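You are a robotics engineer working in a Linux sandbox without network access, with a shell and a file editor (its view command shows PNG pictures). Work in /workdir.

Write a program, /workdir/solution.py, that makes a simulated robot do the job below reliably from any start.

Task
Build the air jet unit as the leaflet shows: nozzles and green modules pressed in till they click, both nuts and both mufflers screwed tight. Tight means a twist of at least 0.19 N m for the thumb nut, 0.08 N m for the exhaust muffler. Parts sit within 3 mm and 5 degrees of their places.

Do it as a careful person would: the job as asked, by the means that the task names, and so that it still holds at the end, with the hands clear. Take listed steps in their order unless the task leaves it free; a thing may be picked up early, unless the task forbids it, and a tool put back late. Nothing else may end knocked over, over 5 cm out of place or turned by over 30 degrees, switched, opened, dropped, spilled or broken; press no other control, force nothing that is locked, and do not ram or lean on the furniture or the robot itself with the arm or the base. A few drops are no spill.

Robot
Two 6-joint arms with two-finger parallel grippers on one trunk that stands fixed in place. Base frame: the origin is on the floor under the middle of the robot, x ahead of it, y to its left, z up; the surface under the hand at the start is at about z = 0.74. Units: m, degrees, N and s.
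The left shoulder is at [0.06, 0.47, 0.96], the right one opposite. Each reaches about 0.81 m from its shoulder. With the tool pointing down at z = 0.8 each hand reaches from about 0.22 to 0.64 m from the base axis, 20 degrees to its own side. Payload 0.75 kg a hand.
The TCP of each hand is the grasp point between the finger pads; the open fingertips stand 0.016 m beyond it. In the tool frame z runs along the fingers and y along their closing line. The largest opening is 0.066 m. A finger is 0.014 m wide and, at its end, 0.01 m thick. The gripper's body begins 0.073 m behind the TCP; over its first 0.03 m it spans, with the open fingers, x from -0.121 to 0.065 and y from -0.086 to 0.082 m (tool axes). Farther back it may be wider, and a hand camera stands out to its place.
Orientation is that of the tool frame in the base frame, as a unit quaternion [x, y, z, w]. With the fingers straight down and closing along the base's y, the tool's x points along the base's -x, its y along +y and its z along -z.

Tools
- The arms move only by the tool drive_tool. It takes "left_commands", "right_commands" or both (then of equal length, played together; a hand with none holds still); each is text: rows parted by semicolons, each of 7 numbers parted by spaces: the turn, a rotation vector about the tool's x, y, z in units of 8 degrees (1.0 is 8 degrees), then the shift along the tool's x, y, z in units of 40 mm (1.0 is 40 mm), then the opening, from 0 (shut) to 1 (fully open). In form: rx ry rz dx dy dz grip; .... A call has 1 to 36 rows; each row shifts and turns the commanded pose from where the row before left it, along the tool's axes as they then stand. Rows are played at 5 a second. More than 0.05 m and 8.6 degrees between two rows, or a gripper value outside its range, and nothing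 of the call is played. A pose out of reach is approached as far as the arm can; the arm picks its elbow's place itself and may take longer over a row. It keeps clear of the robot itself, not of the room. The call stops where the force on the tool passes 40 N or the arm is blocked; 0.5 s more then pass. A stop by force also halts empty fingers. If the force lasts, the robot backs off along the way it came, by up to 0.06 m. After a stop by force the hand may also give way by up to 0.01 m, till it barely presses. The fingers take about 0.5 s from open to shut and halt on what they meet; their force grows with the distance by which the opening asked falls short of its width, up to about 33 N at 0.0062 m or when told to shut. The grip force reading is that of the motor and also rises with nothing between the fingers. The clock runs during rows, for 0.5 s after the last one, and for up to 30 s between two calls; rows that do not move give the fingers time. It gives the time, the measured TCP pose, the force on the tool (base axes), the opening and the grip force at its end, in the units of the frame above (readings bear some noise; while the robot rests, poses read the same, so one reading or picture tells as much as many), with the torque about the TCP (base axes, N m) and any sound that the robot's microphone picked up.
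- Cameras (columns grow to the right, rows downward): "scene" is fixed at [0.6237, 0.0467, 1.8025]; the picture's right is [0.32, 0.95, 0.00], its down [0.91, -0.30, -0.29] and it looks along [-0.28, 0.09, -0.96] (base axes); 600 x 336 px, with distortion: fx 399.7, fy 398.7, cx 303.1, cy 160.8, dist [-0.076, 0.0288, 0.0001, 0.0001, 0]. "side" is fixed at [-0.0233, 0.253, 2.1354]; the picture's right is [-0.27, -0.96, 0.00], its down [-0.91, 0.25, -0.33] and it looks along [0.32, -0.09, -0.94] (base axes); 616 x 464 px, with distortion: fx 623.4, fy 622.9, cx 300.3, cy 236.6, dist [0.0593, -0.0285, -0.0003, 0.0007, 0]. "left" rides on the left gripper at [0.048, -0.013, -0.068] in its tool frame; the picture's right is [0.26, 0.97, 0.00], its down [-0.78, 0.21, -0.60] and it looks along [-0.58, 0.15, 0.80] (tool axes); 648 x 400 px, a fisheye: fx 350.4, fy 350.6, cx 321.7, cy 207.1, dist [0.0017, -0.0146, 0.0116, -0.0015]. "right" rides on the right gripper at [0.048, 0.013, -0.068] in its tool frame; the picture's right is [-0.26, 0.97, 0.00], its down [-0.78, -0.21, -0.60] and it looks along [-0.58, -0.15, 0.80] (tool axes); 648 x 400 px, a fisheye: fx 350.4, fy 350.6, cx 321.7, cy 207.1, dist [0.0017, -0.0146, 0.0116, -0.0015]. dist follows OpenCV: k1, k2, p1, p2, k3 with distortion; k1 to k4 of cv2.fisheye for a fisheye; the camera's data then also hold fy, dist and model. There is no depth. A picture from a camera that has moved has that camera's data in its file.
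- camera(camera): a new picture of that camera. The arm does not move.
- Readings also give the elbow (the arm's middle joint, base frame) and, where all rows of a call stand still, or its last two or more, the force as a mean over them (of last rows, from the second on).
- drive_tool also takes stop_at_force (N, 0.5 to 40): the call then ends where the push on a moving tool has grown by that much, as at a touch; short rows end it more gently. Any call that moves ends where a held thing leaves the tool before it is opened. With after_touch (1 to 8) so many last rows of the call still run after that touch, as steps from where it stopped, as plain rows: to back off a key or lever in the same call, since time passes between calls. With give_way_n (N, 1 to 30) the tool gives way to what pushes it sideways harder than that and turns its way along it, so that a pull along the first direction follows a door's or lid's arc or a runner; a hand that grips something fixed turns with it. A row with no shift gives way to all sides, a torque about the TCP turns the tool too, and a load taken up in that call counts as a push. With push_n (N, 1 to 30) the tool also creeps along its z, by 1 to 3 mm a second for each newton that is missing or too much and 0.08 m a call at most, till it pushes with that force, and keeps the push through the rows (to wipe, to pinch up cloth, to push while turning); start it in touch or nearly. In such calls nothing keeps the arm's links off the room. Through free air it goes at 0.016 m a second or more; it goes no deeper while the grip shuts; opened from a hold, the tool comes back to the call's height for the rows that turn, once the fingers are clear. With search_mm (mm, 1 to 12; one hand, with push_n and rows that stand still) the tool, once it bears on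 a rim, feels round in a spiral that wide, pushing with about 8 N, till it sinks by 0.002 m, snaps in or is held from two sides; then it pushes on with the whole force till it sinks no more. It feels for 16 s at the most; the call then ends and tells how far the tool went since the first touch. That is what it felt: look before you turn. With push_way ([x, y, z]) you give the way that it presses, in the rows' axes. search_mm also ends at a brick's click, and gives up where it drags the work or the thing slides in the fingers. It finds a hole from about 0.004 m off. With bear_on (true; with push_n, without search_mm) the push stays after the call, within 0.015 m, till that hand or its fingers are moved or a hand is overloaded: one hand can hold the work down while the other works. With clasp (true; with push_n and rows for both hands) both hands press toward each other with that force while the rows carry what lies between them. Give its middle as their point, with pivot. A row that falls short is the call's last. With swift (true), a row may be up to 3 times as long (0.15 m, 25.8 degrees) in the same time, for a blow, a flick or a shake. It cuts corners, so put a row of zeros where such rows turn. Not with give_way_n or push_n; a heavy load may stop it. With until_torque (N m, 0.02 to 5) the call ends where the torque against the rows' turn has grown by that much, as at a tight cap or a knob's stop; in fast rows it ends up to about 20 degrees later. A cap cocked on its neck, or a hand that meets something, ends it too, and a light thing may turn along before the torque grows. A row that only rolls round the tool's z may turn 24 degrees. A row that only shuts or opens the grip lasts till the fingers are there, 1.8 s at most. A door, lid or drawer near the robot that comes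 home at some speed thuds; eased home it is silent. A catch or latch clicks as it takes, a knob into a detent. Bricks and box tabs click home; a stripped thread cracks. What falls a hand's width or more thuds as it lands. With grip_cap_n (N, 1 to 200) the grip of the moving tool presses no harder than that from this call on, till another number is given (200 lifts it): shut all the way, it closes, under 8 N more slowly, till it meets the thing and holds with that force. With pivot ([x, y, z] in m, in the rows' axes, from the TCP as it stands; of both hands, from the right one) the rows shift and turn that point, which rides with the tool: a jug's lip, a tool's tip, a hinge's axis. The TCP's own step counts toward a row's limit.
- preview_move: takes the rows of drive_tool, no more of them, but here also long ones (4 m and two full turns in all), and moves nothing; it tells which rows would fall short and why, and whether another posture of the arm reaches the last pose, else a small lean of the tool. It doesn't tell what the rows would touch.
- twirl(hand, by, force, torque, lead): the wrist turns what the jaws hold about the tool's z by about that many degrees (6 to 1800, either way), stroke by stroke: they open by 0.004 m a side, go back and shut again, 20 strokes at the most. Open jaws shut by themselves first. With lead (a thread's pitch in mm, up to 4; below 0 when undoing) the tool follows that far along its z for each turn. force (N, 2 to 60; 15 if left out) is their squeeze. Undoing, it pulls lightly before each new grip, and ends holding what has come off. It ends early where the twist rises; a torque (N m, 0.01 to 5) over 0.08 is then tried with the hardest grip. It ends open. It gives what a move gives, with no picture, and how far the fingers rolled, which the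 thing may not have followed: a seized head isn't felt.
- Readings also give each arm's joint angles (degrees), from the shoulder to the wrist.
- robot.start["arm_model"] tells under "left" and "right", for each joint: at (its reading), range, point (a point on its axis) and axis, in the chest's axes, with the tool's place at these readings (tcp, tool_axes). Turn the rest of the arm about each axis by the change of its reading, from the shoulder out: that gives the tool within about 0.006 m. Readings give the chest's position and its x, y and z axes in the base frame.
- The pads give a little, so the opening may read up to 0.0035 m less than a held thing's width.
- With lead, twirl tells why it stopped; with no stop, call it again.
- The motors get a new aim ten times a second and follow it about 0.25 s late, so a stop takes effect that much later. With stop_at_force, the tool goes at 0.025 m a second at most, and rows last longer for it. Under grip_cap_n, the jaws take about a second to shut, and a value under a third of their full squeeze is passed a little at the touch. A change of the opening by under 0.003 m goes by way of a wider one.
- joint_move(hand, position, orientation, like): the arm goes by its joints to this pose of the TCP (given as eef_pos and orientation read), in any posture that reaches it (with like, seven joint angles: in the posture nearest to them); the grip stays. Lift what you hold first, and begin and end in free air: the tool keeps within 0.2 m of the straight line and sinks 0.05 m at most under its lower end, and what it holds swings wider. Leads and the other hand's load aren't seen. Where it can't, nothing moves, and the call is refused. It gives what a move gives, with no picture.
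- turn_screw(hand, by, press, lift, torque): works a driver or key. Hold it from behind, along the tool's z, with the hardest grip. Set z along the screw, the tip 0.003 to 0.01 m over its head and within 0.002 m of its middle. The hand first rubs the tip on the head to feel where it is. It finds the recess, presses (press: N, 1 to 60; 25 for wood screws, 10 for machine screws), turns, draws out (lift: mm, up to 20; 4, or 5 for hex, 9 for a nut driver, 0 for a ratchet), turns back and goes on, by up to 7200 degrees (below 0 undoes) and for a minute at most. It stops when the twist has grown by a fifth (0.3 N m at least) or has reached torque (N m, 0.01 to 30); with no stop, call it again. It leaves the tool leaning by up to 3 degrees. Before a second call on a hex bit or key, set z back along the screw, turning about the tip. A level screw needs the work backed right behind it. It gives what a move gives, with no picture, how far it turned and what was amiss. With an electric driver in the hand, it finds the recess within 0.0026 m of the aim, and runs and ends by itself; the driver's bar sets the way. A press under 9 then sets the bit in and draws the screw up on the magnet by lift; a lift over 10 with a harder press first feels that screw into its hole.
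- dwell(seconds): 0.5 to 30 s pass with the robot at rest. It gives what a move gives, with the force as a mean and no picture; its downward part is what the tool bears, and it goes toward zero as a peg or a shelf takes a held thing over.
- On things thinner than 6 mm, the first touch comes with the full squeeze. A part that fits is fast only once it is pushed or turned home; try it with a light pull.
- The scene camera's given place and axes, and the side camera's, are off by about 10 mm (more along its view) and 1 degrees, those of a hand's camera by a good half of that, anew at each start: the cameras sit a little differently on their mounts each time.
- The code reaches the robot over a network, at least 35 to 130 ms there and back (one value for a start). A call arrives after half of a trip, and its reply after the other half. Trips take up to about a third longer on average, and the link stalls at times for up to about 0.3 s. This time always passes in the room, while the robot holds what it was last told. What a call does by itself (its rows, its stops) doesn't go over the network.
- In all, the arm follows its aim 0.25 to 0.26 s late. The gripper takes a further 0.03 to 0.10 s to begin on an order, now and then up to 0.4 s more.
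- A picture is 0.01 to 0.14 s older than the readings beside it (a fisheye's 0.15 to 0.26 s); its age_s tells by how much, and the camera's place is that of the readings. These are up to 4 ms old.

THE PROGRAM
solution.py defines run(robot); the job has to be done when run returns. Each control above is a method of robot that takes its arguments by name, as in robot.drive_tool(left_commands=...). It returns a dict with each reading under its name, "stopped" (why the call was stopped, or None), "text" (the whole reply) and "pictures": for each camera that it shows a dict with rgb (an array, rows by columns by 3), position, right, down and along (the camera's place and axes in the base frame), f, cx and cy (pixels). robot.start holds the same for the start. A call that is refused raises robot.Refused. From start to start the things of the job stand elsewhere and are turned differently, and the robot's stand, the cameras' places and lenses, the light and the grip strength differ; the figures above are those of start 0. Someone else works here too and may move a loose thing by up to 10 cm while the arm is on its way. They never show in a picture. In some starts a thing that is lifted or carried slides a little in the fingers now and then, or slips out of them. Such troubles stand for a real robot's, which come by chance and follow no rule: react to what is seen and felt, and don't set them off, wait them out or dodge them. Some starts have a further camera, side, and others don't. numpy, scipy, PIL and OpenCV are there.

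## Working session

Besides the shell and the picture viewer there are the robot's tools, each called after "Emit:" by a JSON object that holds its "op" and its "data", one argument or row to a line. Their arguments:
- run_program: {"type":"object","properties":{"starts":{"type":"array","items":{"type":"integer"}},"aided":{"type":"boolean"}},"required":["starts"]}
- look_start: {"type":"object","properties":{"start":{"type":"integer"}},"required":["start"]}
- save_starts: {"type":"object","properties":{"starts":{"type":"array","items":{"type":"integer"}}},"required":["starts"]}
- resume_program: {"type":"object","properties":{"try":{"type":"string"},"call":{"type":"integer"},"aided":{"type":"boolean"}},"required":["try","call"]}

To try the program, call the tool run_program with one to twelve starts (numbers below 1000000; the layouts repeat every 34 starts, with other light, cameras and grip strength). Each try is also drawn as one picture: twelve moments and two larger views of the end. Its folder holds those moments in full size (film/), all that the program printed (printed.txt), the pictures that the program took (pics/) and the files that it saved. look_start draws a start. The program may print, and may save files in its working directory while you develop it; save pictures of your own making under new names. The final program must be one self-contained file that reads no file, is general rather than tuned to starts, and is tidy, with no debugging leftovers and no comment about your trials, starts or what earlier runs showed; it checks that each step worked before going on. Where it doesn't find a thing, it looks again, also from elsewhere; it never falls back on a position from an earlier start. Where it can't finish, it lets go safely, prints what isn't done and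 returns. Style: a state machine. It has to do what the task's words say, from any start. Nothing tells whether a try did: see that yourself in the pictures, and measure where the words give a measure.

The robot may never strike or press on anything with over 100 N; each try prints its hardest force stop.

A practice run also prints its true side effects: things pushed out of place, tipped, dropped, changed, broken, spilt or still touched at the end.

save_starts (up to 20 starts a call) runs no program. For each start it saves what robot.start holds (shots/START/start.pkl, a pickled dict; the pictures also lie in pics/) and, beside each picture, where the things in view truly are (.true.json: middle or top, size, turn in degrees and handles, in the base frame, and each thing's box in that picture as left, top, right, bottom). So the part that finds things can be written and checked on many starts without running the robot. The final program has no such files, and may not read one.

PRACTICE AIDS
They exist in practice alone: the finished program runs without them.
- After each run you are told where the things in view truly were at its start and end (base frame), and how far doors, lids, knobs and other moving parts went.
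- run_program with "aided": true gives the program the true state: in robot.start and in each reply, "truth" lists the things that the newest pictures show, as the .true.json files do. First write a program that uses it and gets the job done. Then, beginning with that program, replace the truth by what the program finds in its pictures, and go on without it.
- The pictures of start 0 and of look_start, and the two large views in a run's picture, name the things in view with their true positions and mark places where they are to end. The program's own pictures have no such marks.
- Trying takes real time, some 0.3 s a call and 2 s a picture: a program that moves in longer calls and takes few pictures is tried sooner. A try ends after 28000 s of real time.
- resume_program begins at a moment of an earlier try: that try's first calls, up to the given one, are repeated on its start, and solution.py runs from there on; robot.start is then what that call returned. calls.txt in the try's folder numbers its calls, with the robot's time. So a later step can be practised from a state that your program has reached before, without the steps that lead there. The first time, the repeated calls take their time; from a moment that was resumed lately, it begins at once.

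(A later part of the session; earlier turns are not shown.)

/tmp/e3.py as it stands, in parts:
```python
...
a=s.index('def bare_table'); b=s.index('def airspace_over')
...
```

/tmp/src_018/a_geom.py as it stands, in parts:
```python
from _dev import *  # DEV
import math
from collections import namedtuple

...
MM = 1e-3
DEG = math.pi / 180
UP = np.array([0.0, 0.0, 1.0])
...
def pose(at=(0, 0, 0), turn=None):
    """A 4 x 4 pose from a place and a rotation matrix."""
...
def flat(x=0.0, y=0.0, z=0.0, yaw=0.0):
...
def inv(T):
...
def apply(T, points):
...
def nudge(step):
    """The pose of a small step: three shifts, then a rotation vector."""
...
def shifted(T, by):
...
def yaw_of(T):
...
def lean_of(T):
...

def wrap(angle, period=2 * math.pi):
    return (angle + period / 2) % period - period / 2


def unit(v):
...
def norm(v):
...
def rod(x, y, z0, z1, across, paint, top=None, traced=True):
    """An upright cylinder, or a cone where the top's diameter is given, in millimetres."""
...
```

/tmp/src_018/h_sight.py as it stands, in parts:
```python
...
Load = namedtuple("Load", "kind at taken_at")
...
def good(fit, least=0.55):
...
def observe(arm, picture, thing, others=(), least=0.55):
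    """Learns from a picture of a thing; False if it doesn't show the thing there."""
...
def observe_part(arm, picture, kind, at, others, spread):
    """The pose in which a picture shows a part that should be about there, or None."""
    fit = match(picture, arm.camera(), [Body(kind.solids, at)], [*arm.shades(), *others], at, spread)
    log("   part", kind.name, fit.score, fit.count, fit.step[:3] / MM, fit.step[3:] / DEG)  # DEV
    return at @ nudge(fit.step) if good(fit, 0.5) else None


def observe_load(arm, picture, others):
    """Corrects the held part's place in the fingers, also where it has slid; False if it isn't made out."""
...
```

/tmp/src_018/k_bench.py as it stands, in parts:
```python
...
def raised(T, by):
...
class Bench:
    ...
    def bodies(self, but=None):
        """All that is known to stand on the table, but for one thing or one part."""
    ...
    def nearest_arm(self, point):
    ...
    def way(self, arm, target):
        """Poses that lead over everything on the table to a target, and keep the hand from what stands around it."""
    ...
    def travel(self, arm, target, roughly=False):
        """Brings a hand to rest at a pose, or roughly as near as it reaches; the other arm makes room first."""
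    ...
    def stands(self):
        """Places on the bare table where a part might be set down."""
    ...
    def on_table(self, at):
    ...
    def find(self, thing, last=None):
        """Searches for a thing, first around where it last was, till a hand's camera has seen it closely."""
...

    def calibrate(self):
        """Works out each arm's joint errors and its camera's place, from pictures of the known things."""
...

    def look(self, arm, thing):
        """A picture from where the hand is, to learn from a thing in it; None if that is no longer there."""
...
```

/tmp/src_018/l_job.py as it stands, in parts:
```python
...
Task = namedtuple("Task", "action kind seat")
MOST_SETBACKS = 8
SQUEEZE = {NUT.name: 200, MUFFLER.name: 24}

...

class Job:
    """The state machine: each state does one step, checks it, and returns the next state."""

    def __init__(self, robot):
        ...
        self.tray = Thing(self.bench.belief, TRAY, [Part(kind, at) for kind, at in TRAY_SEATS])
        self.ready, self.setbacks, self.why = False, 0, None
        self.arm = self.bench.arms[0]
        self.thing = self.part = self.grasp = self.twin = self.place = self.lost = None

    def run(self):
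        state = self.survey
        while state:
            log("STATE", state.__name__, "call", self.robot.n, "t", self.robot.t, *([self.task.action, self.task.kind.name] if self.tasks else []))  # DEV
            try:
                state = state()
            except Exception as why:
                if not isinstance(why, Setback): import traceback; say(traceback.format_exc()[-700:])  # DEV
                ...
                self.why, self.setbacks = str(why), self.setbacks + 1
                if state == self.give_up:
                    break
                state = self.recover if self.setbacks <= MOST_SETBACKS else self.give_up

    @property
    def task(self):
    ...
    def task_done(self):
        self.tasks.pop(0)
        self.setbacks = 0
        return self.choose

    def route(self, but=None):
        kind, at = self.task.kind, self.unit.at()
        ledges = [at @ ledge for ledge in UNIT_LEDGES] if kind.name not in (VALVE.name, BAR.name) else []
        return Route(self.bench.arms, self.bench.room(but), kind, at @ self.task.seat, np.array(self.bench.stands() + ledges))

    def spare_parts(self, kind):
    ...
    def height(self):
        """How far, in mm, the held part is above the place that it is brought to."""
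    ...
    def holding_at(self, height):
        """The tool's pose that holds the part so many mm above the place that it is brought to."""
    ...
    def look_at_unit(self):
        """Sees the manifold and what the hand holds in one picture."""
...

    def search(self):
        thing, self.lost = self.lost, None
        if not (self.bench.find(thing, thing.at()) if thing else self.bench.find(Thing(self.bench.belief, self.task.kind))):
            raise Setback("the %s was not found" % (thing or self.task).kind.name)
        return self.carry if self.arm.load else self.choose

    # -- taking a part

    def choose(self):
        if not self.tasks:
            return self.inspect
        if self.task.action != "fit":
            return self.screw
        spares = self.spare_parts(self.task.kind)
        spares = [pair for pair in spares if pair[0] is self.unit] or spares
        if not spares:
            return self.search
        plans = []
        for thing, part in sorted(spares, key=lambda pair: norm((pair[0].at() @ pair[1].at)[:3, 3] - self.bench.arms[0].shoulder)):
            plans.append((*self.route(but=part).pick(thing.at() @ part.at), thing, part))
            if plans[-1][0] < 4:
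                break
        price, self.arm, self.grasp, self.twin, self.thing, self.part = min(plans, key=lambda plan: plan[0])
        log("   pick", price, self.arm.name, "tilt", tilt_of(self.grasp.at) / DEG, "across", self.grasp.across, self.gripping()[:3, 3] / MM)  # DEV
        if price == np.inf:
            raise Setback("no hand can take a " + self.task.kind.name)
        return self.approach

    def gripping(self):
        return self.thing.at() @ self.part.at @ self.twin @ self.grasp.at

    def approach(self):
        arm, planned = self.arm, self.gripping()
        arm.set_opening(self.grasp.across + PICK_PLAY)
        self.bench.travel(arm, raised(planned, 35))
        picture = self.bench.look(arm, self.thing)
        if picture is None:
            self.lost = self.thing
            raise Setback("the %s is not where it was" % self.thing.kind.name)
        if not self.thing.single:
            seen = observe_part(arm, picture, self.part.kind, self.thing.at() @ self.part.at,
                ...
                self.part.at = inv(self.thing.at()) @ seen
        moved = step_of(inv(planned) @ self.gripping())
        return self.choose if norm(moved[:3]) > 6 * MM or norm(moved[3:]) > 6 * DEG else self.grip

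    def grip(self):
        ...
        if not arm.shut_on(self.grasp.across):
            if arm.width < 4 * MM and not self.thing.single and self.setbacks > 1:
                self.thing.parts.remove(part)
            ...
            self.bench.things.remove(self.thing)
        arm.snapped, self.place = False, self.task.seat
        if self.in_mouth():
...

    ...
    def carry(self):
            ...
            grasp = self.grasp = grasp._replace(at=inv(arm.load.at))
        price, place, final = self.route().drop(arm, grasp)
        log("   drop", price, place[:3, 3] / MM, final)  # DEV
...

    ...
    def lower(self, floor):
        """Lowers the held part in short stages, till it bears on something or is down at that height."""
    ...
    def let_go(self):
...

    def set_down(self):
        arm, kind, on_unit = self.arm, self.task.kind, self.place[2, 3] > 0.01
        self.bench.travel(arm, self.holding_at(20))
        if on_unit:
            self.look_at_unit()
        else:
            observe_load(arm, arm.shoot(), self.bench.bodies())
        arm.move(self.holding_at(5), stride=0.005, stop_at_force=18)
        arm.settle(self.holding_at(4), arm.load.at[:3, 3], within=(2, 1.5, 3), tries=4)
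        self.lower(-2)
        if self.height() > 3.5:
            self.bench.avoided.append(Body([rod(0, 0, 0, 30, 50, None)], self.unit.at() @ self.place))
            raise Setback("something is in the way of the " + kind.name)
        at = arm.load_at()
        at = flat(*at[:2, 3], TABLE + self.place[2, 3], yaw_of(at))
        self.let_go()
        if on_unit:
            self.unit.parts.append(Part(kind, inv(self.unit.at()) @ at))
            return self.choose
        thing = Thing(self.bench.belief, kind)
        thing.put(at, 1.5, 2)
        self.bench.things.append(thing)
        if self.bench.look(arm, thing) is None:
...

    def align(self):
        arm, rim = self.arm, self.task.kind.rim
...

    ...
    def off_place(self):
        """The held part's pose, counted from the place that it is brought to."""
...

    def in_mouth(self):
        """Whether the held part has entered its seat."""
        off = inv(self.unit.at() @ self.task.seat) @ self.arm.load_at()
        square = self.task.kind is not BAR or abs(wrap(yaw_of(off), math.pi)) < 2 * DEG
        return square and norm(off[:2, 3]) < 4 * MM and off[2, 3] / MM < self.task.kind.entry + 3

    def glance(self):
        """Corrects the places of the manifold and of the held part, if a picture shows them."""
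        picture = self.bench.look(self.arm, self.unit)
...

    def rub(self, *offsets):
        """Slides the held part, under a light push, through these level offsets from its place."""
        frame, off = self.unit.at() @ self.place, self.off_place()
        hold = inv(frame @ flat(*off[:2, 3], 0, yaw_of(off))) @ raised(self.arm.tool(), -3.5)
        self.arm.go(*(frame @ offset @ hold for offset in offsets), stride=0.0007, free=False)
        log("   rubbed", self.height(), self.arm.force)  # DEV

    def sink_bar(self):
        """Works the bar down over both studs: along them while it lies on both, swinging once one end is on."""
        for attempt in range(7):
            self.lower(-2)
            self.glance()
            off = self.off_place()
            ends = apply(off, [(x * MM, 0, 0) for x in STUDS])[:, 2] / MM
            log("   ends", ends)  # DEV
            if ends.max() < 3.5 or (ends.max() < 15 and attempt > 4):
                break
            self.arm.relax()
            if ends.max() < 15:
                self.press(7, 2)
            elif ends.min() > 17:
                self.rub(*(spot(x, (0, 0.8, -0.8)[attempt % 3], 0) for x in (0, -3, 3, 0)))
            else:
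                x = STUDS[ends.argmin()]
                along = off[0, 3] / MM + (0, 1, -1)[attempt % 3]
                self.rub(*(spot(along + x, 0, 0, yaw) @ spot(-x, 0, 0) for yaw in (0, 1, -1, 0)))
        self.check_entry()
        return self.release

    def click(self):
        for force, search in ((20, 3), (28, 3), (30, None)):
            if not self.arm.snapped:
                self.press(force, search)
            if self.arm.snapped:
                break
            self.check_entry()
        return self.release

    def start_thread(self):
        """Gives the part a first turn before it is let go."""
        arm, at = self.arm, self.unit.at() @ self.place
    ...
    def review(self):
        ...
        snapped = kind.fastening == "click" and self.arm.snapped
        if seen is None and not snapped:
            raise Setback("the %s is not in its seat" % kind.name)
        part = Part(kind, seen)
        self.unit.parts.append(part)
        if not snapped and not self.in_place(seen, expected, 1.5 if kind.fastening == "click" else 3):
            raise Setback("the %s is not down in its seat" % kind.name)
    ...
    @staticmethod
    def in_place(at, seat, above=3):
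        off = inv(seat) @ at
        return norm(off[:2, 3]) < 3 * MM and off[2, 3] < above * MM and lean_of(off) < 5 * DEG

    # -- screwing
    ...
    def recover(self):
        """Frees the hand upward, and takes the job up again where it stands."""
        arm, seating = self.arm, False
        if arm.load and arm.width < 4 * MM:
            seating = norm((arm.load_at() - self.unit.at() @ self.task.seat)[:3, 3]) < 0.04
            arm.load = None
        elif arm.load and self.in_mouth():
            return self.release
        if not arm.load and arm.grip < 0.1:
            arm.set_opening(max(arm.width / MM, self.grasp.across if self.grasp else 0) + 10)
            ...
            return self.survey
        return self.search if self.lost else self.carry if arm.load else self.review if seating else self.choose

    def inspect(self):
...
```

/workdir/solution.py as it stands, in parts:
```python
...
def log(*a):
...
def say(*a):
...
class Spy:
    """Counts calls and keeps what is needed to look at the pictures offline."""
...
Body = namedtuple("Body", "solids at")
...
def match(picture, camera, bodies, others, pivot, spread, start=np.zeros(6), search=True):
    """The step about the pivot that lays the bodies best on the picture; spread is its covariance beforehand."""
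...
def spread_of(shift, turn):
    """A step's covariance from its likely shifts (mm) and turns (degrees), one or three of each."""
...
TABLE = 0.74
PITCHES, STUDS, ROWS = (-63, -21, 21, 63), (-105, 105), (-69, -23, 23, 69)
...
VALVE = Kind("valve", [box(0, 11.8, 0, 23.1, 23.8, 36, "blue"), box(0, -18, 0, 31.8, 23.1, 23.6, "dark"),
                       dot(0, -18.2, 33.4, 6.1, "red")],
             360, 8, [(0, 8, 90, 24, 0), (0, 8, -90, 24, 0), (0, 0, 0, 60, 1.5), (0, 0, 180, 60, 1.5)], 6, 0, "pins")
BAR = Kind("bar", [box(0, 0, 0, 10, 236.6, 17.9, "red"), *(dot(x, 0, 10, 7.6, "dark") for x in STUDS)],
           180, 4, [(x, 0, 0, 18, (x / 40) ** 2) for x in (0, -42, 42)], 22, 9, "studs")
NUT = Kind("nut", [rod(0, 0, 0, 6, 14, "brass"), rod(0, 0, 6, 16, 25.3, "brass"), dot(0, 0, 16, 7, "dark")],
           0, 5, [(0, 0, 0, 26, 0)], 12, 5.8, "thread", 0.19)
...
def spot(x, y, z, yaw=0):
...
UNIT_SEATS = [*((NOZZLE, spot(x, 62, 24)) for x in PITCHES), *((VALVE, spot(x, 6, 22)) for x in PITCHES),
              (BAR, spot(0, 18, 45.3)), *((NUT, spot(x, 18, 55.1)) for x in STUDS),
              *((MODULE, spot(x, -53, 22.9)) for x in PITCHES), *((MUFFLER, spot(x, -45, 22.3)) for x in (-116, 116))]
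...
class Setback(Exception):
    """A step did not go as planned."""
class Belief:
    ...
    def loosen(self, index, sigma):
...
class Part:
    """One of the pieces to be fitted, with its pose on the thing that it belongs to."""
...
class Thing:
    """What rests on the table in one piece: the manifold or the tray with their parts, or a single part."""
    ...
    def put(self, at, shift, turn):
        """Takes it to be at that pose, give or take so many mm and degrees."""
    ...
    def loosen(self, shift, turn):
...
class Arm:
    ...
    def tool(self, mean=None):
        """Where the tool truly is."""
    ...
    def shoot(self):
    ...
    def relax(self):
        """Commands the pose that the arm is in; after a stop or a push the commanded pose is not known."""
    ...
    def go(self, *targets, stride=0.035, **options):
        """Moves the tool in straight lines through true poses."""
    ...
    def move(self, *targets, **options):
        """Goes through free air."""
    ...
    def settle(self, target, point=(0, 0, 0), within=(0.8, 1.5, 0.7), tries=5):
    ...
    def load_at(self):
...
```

```bash
cd /workdir; python3 - <<'E'
import sys; sys.path[:0]=['tools']
from ed import sub
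sub('h_sight.py','''    fit = match(picture, arm.camera(), [Body(kind.solids, at)], [*arm.shades(), *others], at, spread)
''','''    pivot = at if upright(at) else pose(at[:3, 3])
    fit = match(picture, arm.camera(), [Body(kind.solids, at)], [*arm.shades(), *others], pivot, spread)
''')
sub('h_sight.py','''    return at @ nudge(fit.step) if good(fit, 0.5) else None''','''    return pivot @ nudge(fit.step) @ inv(pivot) @ at if good(fit, 0.5) else None''')
sub('a_geom.py','''def wrap(''','''def upright(T):
    return lean_of(T) < 10 * DEG


def wrap(''')
sub('k_bench.py','''    def calibrate(self):''','''    def grounds(self):
        return [Body(thing.solids, thing.at()) for thing in self.things]

    def adopt(self, kind, at):
        """Enters a part at that pose: with the thing that it rests on, or as a thing of its own."""
        middle = apply(at, middle_of(kind))
        for thing, ground in zip(self.things, self.grounds()):
            if ground_under(middle, [ground]) > TABLE + MM:
                thing.parts.append(Part(kind, inv(thing.at()) @ at))
                return thing
        thing = Thing(self.belief, kind)
        thing.put(at, 1.5, 2)
        thing.parts[0].at = inv(thing.at()) @ at
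        self.things.append(thing)
        return thing

    def forget(self, thing, part):
        thing.parts.remove(part)
        if thing.single:
            self.things.remove(thing)

    def leads(self, kind, view, near):
        """Unexplained patches of a part's paint in a view, the nearest to a point first."""
        picture, camera, shades = view
        known = [Body([solid for solid in solids if solid.paint != "grey"], at) for solids, at in self.bodies()]
        points = [point for point in blobs(picture, camera, [*shades, *known], kind) if self.on_table(pose(point))]
        return sorted(points, key=lambda point: norm((point - near)[:2]))[:6]

    def fallen_at(self, kind, views, points, guesses=()):
        """The pose in which two views show a part in line with one of some points, or None."""
        ways = [at for point in points for at in ways_to_lie(kind, views[0][1][:3, 3], point, self.grounds())]
        return fit_fallen(kind, [*guesses, *ways], [(picture, camera, [*shades, *self.bodies()]) for picture, camera, shades in views])

    def examine(self, kind, point, guesses=()):
        """Looks from two sides for a fallen part about a point: whether it is there, and the views."""
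        arm, views = self.nearest_arm(point), []
        arm.set_opening(66)
        for roll in (0, 70):
            picture = self.view(arm, point, 0.15, roll)
            for thing in self.things:
                if not thing.single and norm((thing.at()[:3, 3] - point)[:2]) < 0.16:
                    thing.loosen(1.5, 1)
                    observe(arm, picture, thing, self.bodies(but=thing))
            views.append((picture, arm.camera(), arm.shades()))
        points = [lead for lead in self.leads(kind, views[0], point) if norm((lead - point)[:2]) < 0.07]
        at = self.fallen_at(kind, views, points[:3], guesses)
        if at is not None:
            at = laid_down(kind, at, self.grounds())
            self.adopt(kind, at)
            log("found fallen", kind.name, at[:3, 3] / MM, lean_of(at) / DEG)  # DEV
        return at is not None, views

    def find_fallen(self, kind, last, origin):
        """Searches for a part that may lie anyhow: where it was last, at the place it came from, then all over."""
        tried = [last[:3, 3] * [1, 1, 0] + UP * TABLE]
        found, views = self.examine(kind, tried[0], [origin])
        for view in () if found else itertools.chain(views, self.views()):
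            for point in self.leads(kind, view, tried[0]):
                new = all(norm((point - other)[:2]) > 0.02 for other in tried)
                if new and (not view[0].fisheye or self.fallen_at(kind, [view, view], [point]) is not None):
                    tried.append(point)
                    if self.examine(kind, point)[0]:
                        return True
        return found

    def calibrate(self):''')
sub('a_geom.py','import math\n','import itertools\nimport math\n')

sub('l_job.py','MOST_SETBACKS = 8\n','MOST_SETBACKS, MOST_STEPS, MOST_CLEARINGS = 8, 150, 4\n')
sub('l_job.py','''        self.ready, self.setbacks, self.why = False, 0, None
        self.arm = self.bench.arms[0]
        self.thing = self.part = self.grasp = self.twin = self.place = self.lost = None
''','''        self.ready, self.why, self.setbacks, self.steps = False, "it makes no headway", 0, 0
        self.arm, self.cleared, self.origin = self.bench.arms[0], [], flat(0.45, 0.1, TABLE)
        self.thing = self.part = self.grasp = self.twin = self.place = self.raking = None
        self.lost = self.fell = None
''')
sub('l_job.py','''        while state:
''','''        while state:
            self.steps += 1
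            if self.setbacks > MOST_SETBACKS or self.steps > MOST_STEPS:
                state = self.give_up
''')
sub('l_job.py','''                if state == self.give_up:
                    break
                state = self.recover if self.setbacks <= MOST_SETBACKS else self.give_up
''','''                state = None if state == self.give_up else self.recover
''')
sub('l_job.py','''        self.setbacks = 0
        return self.choose

    def route(self, but=None):''','''        self.setbacks = self.steps = 0
        return self.choose

    def route(self, toppled, but=None):''')
sub('l_job.py','''np.array(self.bench.stands() + ledges))''','''self.bench.stands() + ledges, toppled)''')
s=open('src/l_job.py').read()
def between(a,b,new):
    global s
    i=s.index(a); j=s.index(b,i); s=s[:i]+new+s[j:]
between('    def search(self):','    def gripping(self):','''    def search(self):
        """Looks for a thing that has been moved, or for one more part of the kind that is due."""
        thing, last = (self.lost, self.lost.at()) if self.lost else (Thing(self.bench.belief, self.task.kind), None)
        self.lost = None
        if self.bench.find(thing, last):
            return self.carry if self.arm.load else self.retrieve if self.fell is not None else self.choose
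        if not thing.single:
            raise Setback("the %s was not found" % thing.kind.name)
        self.fell = self.origin if last is None else last
        return self.retrieve

    def retrieve(self):
        """Looks for a part that has fallen or toppled."""
        last, self.fell = self.fell, None
        if not self.bench.find_fallen(self.task.kind, last, self.origin):
            raise Setback("the %s was not found" % self.task.kind.name)
        return self.choose

    def mislaid(self, why):
        """Gives up the place of the chosen part, so that it is searched for."""
        self.fell = self.origin = self.thing.at() @ self.part.at
        self.bench.forget(self.thing, self.part)
        return Setback(why % self.part.kind.name)

    # -- taking a part

    def choose(self):
        if not self.tasks:
            return self.inspect
        if self.task.action in ("run down", "tighten"):
            return self.screw
        spares = self.spare_parts(self.task.kind)
        if self.task.action == "clear":
            spares = [pair for pair in spares if pair[1] is self.cleared[-1]]
        if not spares:
            return self.task_done() if self.task.action == "clear" else self.search
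        plans, shoulder = [], self.bench.arms[0].shoulder
        for thing, part in sorted(spares, key=lambda pair: (pair[0] is not self.unit, upright(pair[1].at),
                                                            norm((pair[0].at() @ pair[1].at)[:3, 3] - shoulder))):
            route = self.route(not upright(part.at), but=part)
            plans.append((*route.pick(thing.at() @ part.at), thing, part))
            if plans[-1][0] < (4 if part.seated is None else 8 if thing is self.unit or not upright(part.at) else 4):
                break
        price, self.arm, self.grasp, self.twin, self.thing, self.part = min(plans, key=lambda plan: plan[0])
        log("   pick", price, self.arm.name, "tilt", tilt_of(self.grasp.at) / DEG, "across", self.grasp.across, self.gripping()[:3, 3] / MM)  # DEV
        if self.task.kind is BAR and price > 3 and self.thing.single and self.setbacks < 4:
            ways = (way for arm in self.bench.arms for way in rakes(arm, route, self.thing.at() @ self.part.at))
            self.raking = min(ways, key=lambda way: way.price, default=None)
            if self.raking and self.raking.price < price:
                return self.rake
        return self.approach if price < np.inf else self.make_room

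    def make_room(self):
        """Has the nearest neighbour of a part that no hand can take set aside first."""
        if self.task.action == "clear":
            self.tasks.pop(0)
            return self.choose
        middle = apply(self.thing.at() @ self.part.at, middle_of(self.part.kind))
        others = [(norm(apply(thing.at() @ part.at, middle_of(part.kind)) - middle), part) for thing in self.bench.things
                  for part in thing.parts if not part.seated and part is not self.part and part not in self.cleared]
        distance, part = min(others, key=lambda pair: pair[0], default=(np.inf, None))
        if distance > 0.06 or len(self.cleared) >= MOST_CLEARINGS:
            raise Setback("no hand can take a " + self.task.kind.name)
        self.cleared.append(part)
        self.tasks.insert(0, Task("clear", part.kind, [seat for kind, seat in UNIT_SEATS if kind is part.kind][-1]))
        return self.choose

    def rake(self):
        """Draws the bar nearer with shut fingers."""
        _, arm, start, end, leaves = self.raking
        self.arm, planned = arm, self.thing.at()
        arm.set_opening(0)
        self.bench.travel(arm, raised(end, 40))
        self.lost = self.thing
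        if self.bench.look(arm, self.thing) is None or norm((self.thing.at() - planned)[:2, 3]) > 6 * MM:
            raise Setback("the bar is not where it was")
        arm.move(raised(start, 40), raised(start, 40), raised(start, 2), stride=0.012, stop_at_force=18)
        arm.settle(start, within=(4, 1.5, 5), tries=3)
        arm.go(end, stride=0.005, stop_at_force=15, free=False)
        arm.move(raised(shifted(arm.tool(), unit((start - end)[:3, 3]) * 0.01), 10), raised(arm.tool(), 40), stride=0.012)
        self.lost = Thing(self.bench.belief, BAR)
        self.lost.put(leaves, 10, 5)
        self.bench.forget(self.thing, self.part)
        self.setbacks += 1
        return self.search

''')
s=s.replace("(4 if part.seated is None else 8 if thing is self.unit or not upright(part.at) else 4)","(8 if thing is self.unit or not upright(part.at) else 4)")
between('        picture = self.bench.look(arm, self.thing)\n        if picture is None:\n            self.lost = self.thing\n','        moved = step_of','''        picture, standing = self.bench.look(arm, self.thing), upright(self.part.at)
        if picture is None:
            if self.thing.single and not standing:
                raise self.mislaid("the %s is not where it was")
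            self.lost = self.thing
            raise Setback("the %s is not where it was" % self.thing.kind.name)
        if not self.thing.single:
            spread = spread_of((0.7, 0.7, 0.2), (0.5, 0.5, 2)) if standing else spread_of((2, 2, 0.3), (0.5, 0.5, 4))
            seen = observe_part(arm, picture, self.part.kind, self.thing.at() @ self.part.at, self.bench.bodies(but=self.part), spread)
            if seen is not None:
                self.part.at = inv(self.thing.at()) @ seen
            elif not standing:
                raise self.mislaid("the %s is not where it was")
''')
between('            if arm.width < 4 * MM and not self.thing.single','        arm.snapped, self.place','''            raise self.mislaid("the fingers did not get the %s")
        self.origin = self.thing.at() @ part.at
        at = inv(arm.tool()) @ self.origin @ self.twin
        at = shifted(at, [0, apply(inv(self.grasp.at) - at, middle_of(part.kind))[1], 0])
        arm.load = Load(part.kind, at, at)
        self.bench.forget(self.thing, part)
''')
s=s.replace('''self.route().drop(arm, grasp)''','''self.route(tilt_of(grasp.at) > 45 * DEG).drop(arm, grasp, aside=self.task.action == "clear")''')
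between('    def set_down(self):','    def align(self):','''    def set_down(self):
        arm, kind = self.arm, self.task.kind
        self.bench.travel(arm, self.holding_at(20))
        if upright(self.place) and self.place[2, 3] > 0.01:
            self.look_at_unit()
        else:
            observe_load(arm, arm.shoot(), self.bench.bodies())
        arm.move(self.holding_at(5), stride=0.005, stop_at_force=18)
        arm.settle(self.holding_at(4), arm.load.at[:3, 3], within=(2, 1.5, 3), tries=4)
        self.lower(-2)
        place, held = self.unit.at() @ self.place, arm.load_at()
        if self.height() > 3.5:
            self.bench.avoided.append(Body([rod(0, 0, 0, 30, 50, None)], flat(*place[:2, 3], TABLE)))
            raise Setback("something is in the way of the " + kind.name)
        self.let_go()
        self.thing = self.bench.adopt(kind, flat(*held[:2, 3], place[2, 3], yaw_of(held @ inv(place))) @ pose(turn=place[:3, :3]))
        self.part = self.thing.parts[-1]
        if self.thing.single and self.bench.look(arm, self.thing) is None:
            raise self.mislaid("the %s did not stay where it was put")
        return self.choose

''')
between('    def in_mouth(self):','    def glance(self):','''    def in_mouth(self):
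        """Whether the held part has entered its seat."""
        off = inv(self.unit.at() @ self.task.seat) @ self.arm.load_at()
        if self.task.kind is BAR:
            return abs(off[0, 3]) < 8 * MM and (np.abs(holes_of(off)[:, 1:]) < (4, 16)).all()
        return upright(off) and norm(off[:2, 3]) < 4 * MM and off[2, 3] / MM < self.task.kind.entry + 3

''')
between('    def rub(self','    def click(self):','''    def rub(self, *offsets):
        """Slides the held bar, under a light push, through these offsets (mm) along and across its place."""
        start, frame = self.holding_at(self.height() - 3), (self.unit.at() @ self.place)[:3, :2]
        self.arm.go(*(shifted(start, frame @ offset * MM) for offset in offsets), stride=0.0008, free=False)
        log("   rubbed", self.height(), self.arm.force)  # DEV

    def sink_bar(self):
        """Gets the bar onto both studs: slid along while it lies on both, swung round once one end is on."""
        arm = self.arm
        for attempt in range(8):
            self.lower(12.5)
            self.glance()
            holes, aside = holes_of(self.off_place()), (0, 1, -1, 2, -2)[attempt % 5]
            low, high = holes[np.argsort(holes[:, 2])]
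            if high[2] < 17.5 or abs(low[1]) > 6:
                break
            arm.relax()
            if low[2] > 16:
                self.rub(*((x, 0.6 * aside) for x in (0, -3 - attempt, 3 + attempt, 0)))
            else:
                stud = self.unit.at() @ self.place @ spot(low[0], 0, 0)
                swing = spot(0, 0, 0, (aside - high[1] + low[1] / 2) / (high[0] - low[0]) / DEG)
                target = raised(stud @ swing @ inv(stud) @ arm.tool(), 26 - high[2])
                arm.go(raised(arm.tool(), 26 - high[2]), stride=0.002, free=False)
                arm.settle(target, arm.load.at[:3, 3], (0.8, 2.5, 0.2), tries=3)
        if not self.in_mouth():
            raise Setback("the bar did not go onto its studs")
        return self.bed_bar

    def bed_bar(self):
        """Gets the bar past the shoulders of the posts, by rubbing it to and fro across them."""
        for attempt in range(6):
            self.lower(-2)
            self.glance()
            if holes_of(self.off_place())[:, 2].max() < 4:
                break
            self.arm.relax()
            ways = [3.5 * np.array([math.sin(angle), math.cos(angle)]) for angle in np.array([0, 90]) * DEG + attempt * 0.6]
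            self.rub(ways[0], -ways[0], ways[1], -ways[1], (0, 0))
        return self.release

''')
between('''        if seen is None and not snapped:''','''        part = Part(kind, seen)''','''        self.fell = self.unit.at() @ seat if seen is None and not snapped else None
        if self.fell is not None:
            raise Setback("the %s is not in its seat" % kind.name)
''')
s=s.replace('''        return norm(off[:2, 3]) < 3 * MM and off[2, 3] < above * MM and lean_of(off) < 5 * DEG
''','''        return norm(off[:2, 3]) < 3 * MM and off[2, 3] < above * MM and lean_of(off) < lean * DEG
''').replace('def in_place(at, seat, above=3):','def in_place(at, seat, above=3, lean=5):').replace('''1.5 if kind.fastening == "click" else 3):''','''1.5 if kind.fastening == "click" else 3, 2 if kind is BAR else 5):''')
between('        arm, seating = self.arm, False','''        if not arm.load and arm.grip''','''        arm, seating = self.arm, False
        if arm.load and arm.width < 4 * MM:
            self.fell, arm.load = arm.load_at(), None
            seating = norm((self.fell - self.unit.at() @ self.task.seat)[:3, 3]) < 0.04
        elif arm.load and self.in_mouth():
            return self.release
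''')
s=s.replace('''        return self.search if self.lost else self.carry if arm.load else self.review if seating else self.choose
''','''        if self.lost or arm.load:
            return self.search if self.lost else self.carry
        return self.review if seating else self.choose if self.fell is None else self.retrieve
''')
s=s.replace('''class Job:''','''def holes_of(off):
    """Where, in mm, the holes of a bar lie that is so far off its seat."""
    return apply(off, [(x * MM, 0, 0) for x in STUDS]) / MM


class Job:''')
open('src/l_job.py','w').write(s)
E
cat > /tmp/x2.py <<'E'

class Trial(Job):
    def take_stock(self):
        self.tasks = [t for t in self.tasks if t.kind in (VALVE, BAR, NUT) and t.action == "fit"]
        Job.take_stock(self)
        self.tasks = self.tasks[:5]
        self.errs = [(0, 0, 0), (1.8, 0, 0), (0, 0.9, 0.45), (-1.8, 0.5, 0), (0.5, -1, 0.45), (0, 1.6, 0), (1.5, 1, -0.3)]
        self.err = None; self.trace = []; self.inject = True
        return self.choose
    def sink_bar(self):
        if self.inject and self.errs:
            self.err = self.errs.pop(0); self.n0 = self.robot.n; self.trace = []; self.inject = False
            e = spot(self.err[0], self.err[1], 0, self.err[2])
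            self.arm.settle(raised(self.unit.at() @ self.place @ e, 24.5) @ inv(self.arm.load.at), self.arm.load.at[:3, 3], (0.5, 1.8, 0.15))
        return Job.sink_bar(self)
    def bed_bar(self):
        self.trace.append("|"); return Job.bed_bar(self)
    def glance(self):
        Job.glance(self)
        if self.task.kind is BAR: self.trace.append("%.0f/%.0f" % tuple(holes_of(self.off_place())[:, 2]))
    def task_done(self):
        if self.task.kind is not BAR: return Job.task_done(self)
        say("TRIAL", self.err, self.robot.n - self.n0, " ".join(self.trace))
        if not self.errs: return None
        self.inject, self.setbacks, self.steps = True, 0, 0
        self.unit.parts[-1].seated = False; self.taking_off = True
        return self.choose
    def grip(self):
        nxt = Job.grip(self)
        if not getattr(self, "taking_off", False): return nxt
        self.taking_off, a = False, self.arm
        for h in range(7): a.go(self.holding_at(self.height() + 5), stride=0.0025, free=False)
        return self.align
def run(robot):
    robot = Spy(robot); robot.Refused = robot.r.Refused
    Trial(robot).run()
E
python3 build.py /tmp/x2.py && python3 -m pyflakes solution.py 2>/dev/null | head
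```

```text
2312 lines
```

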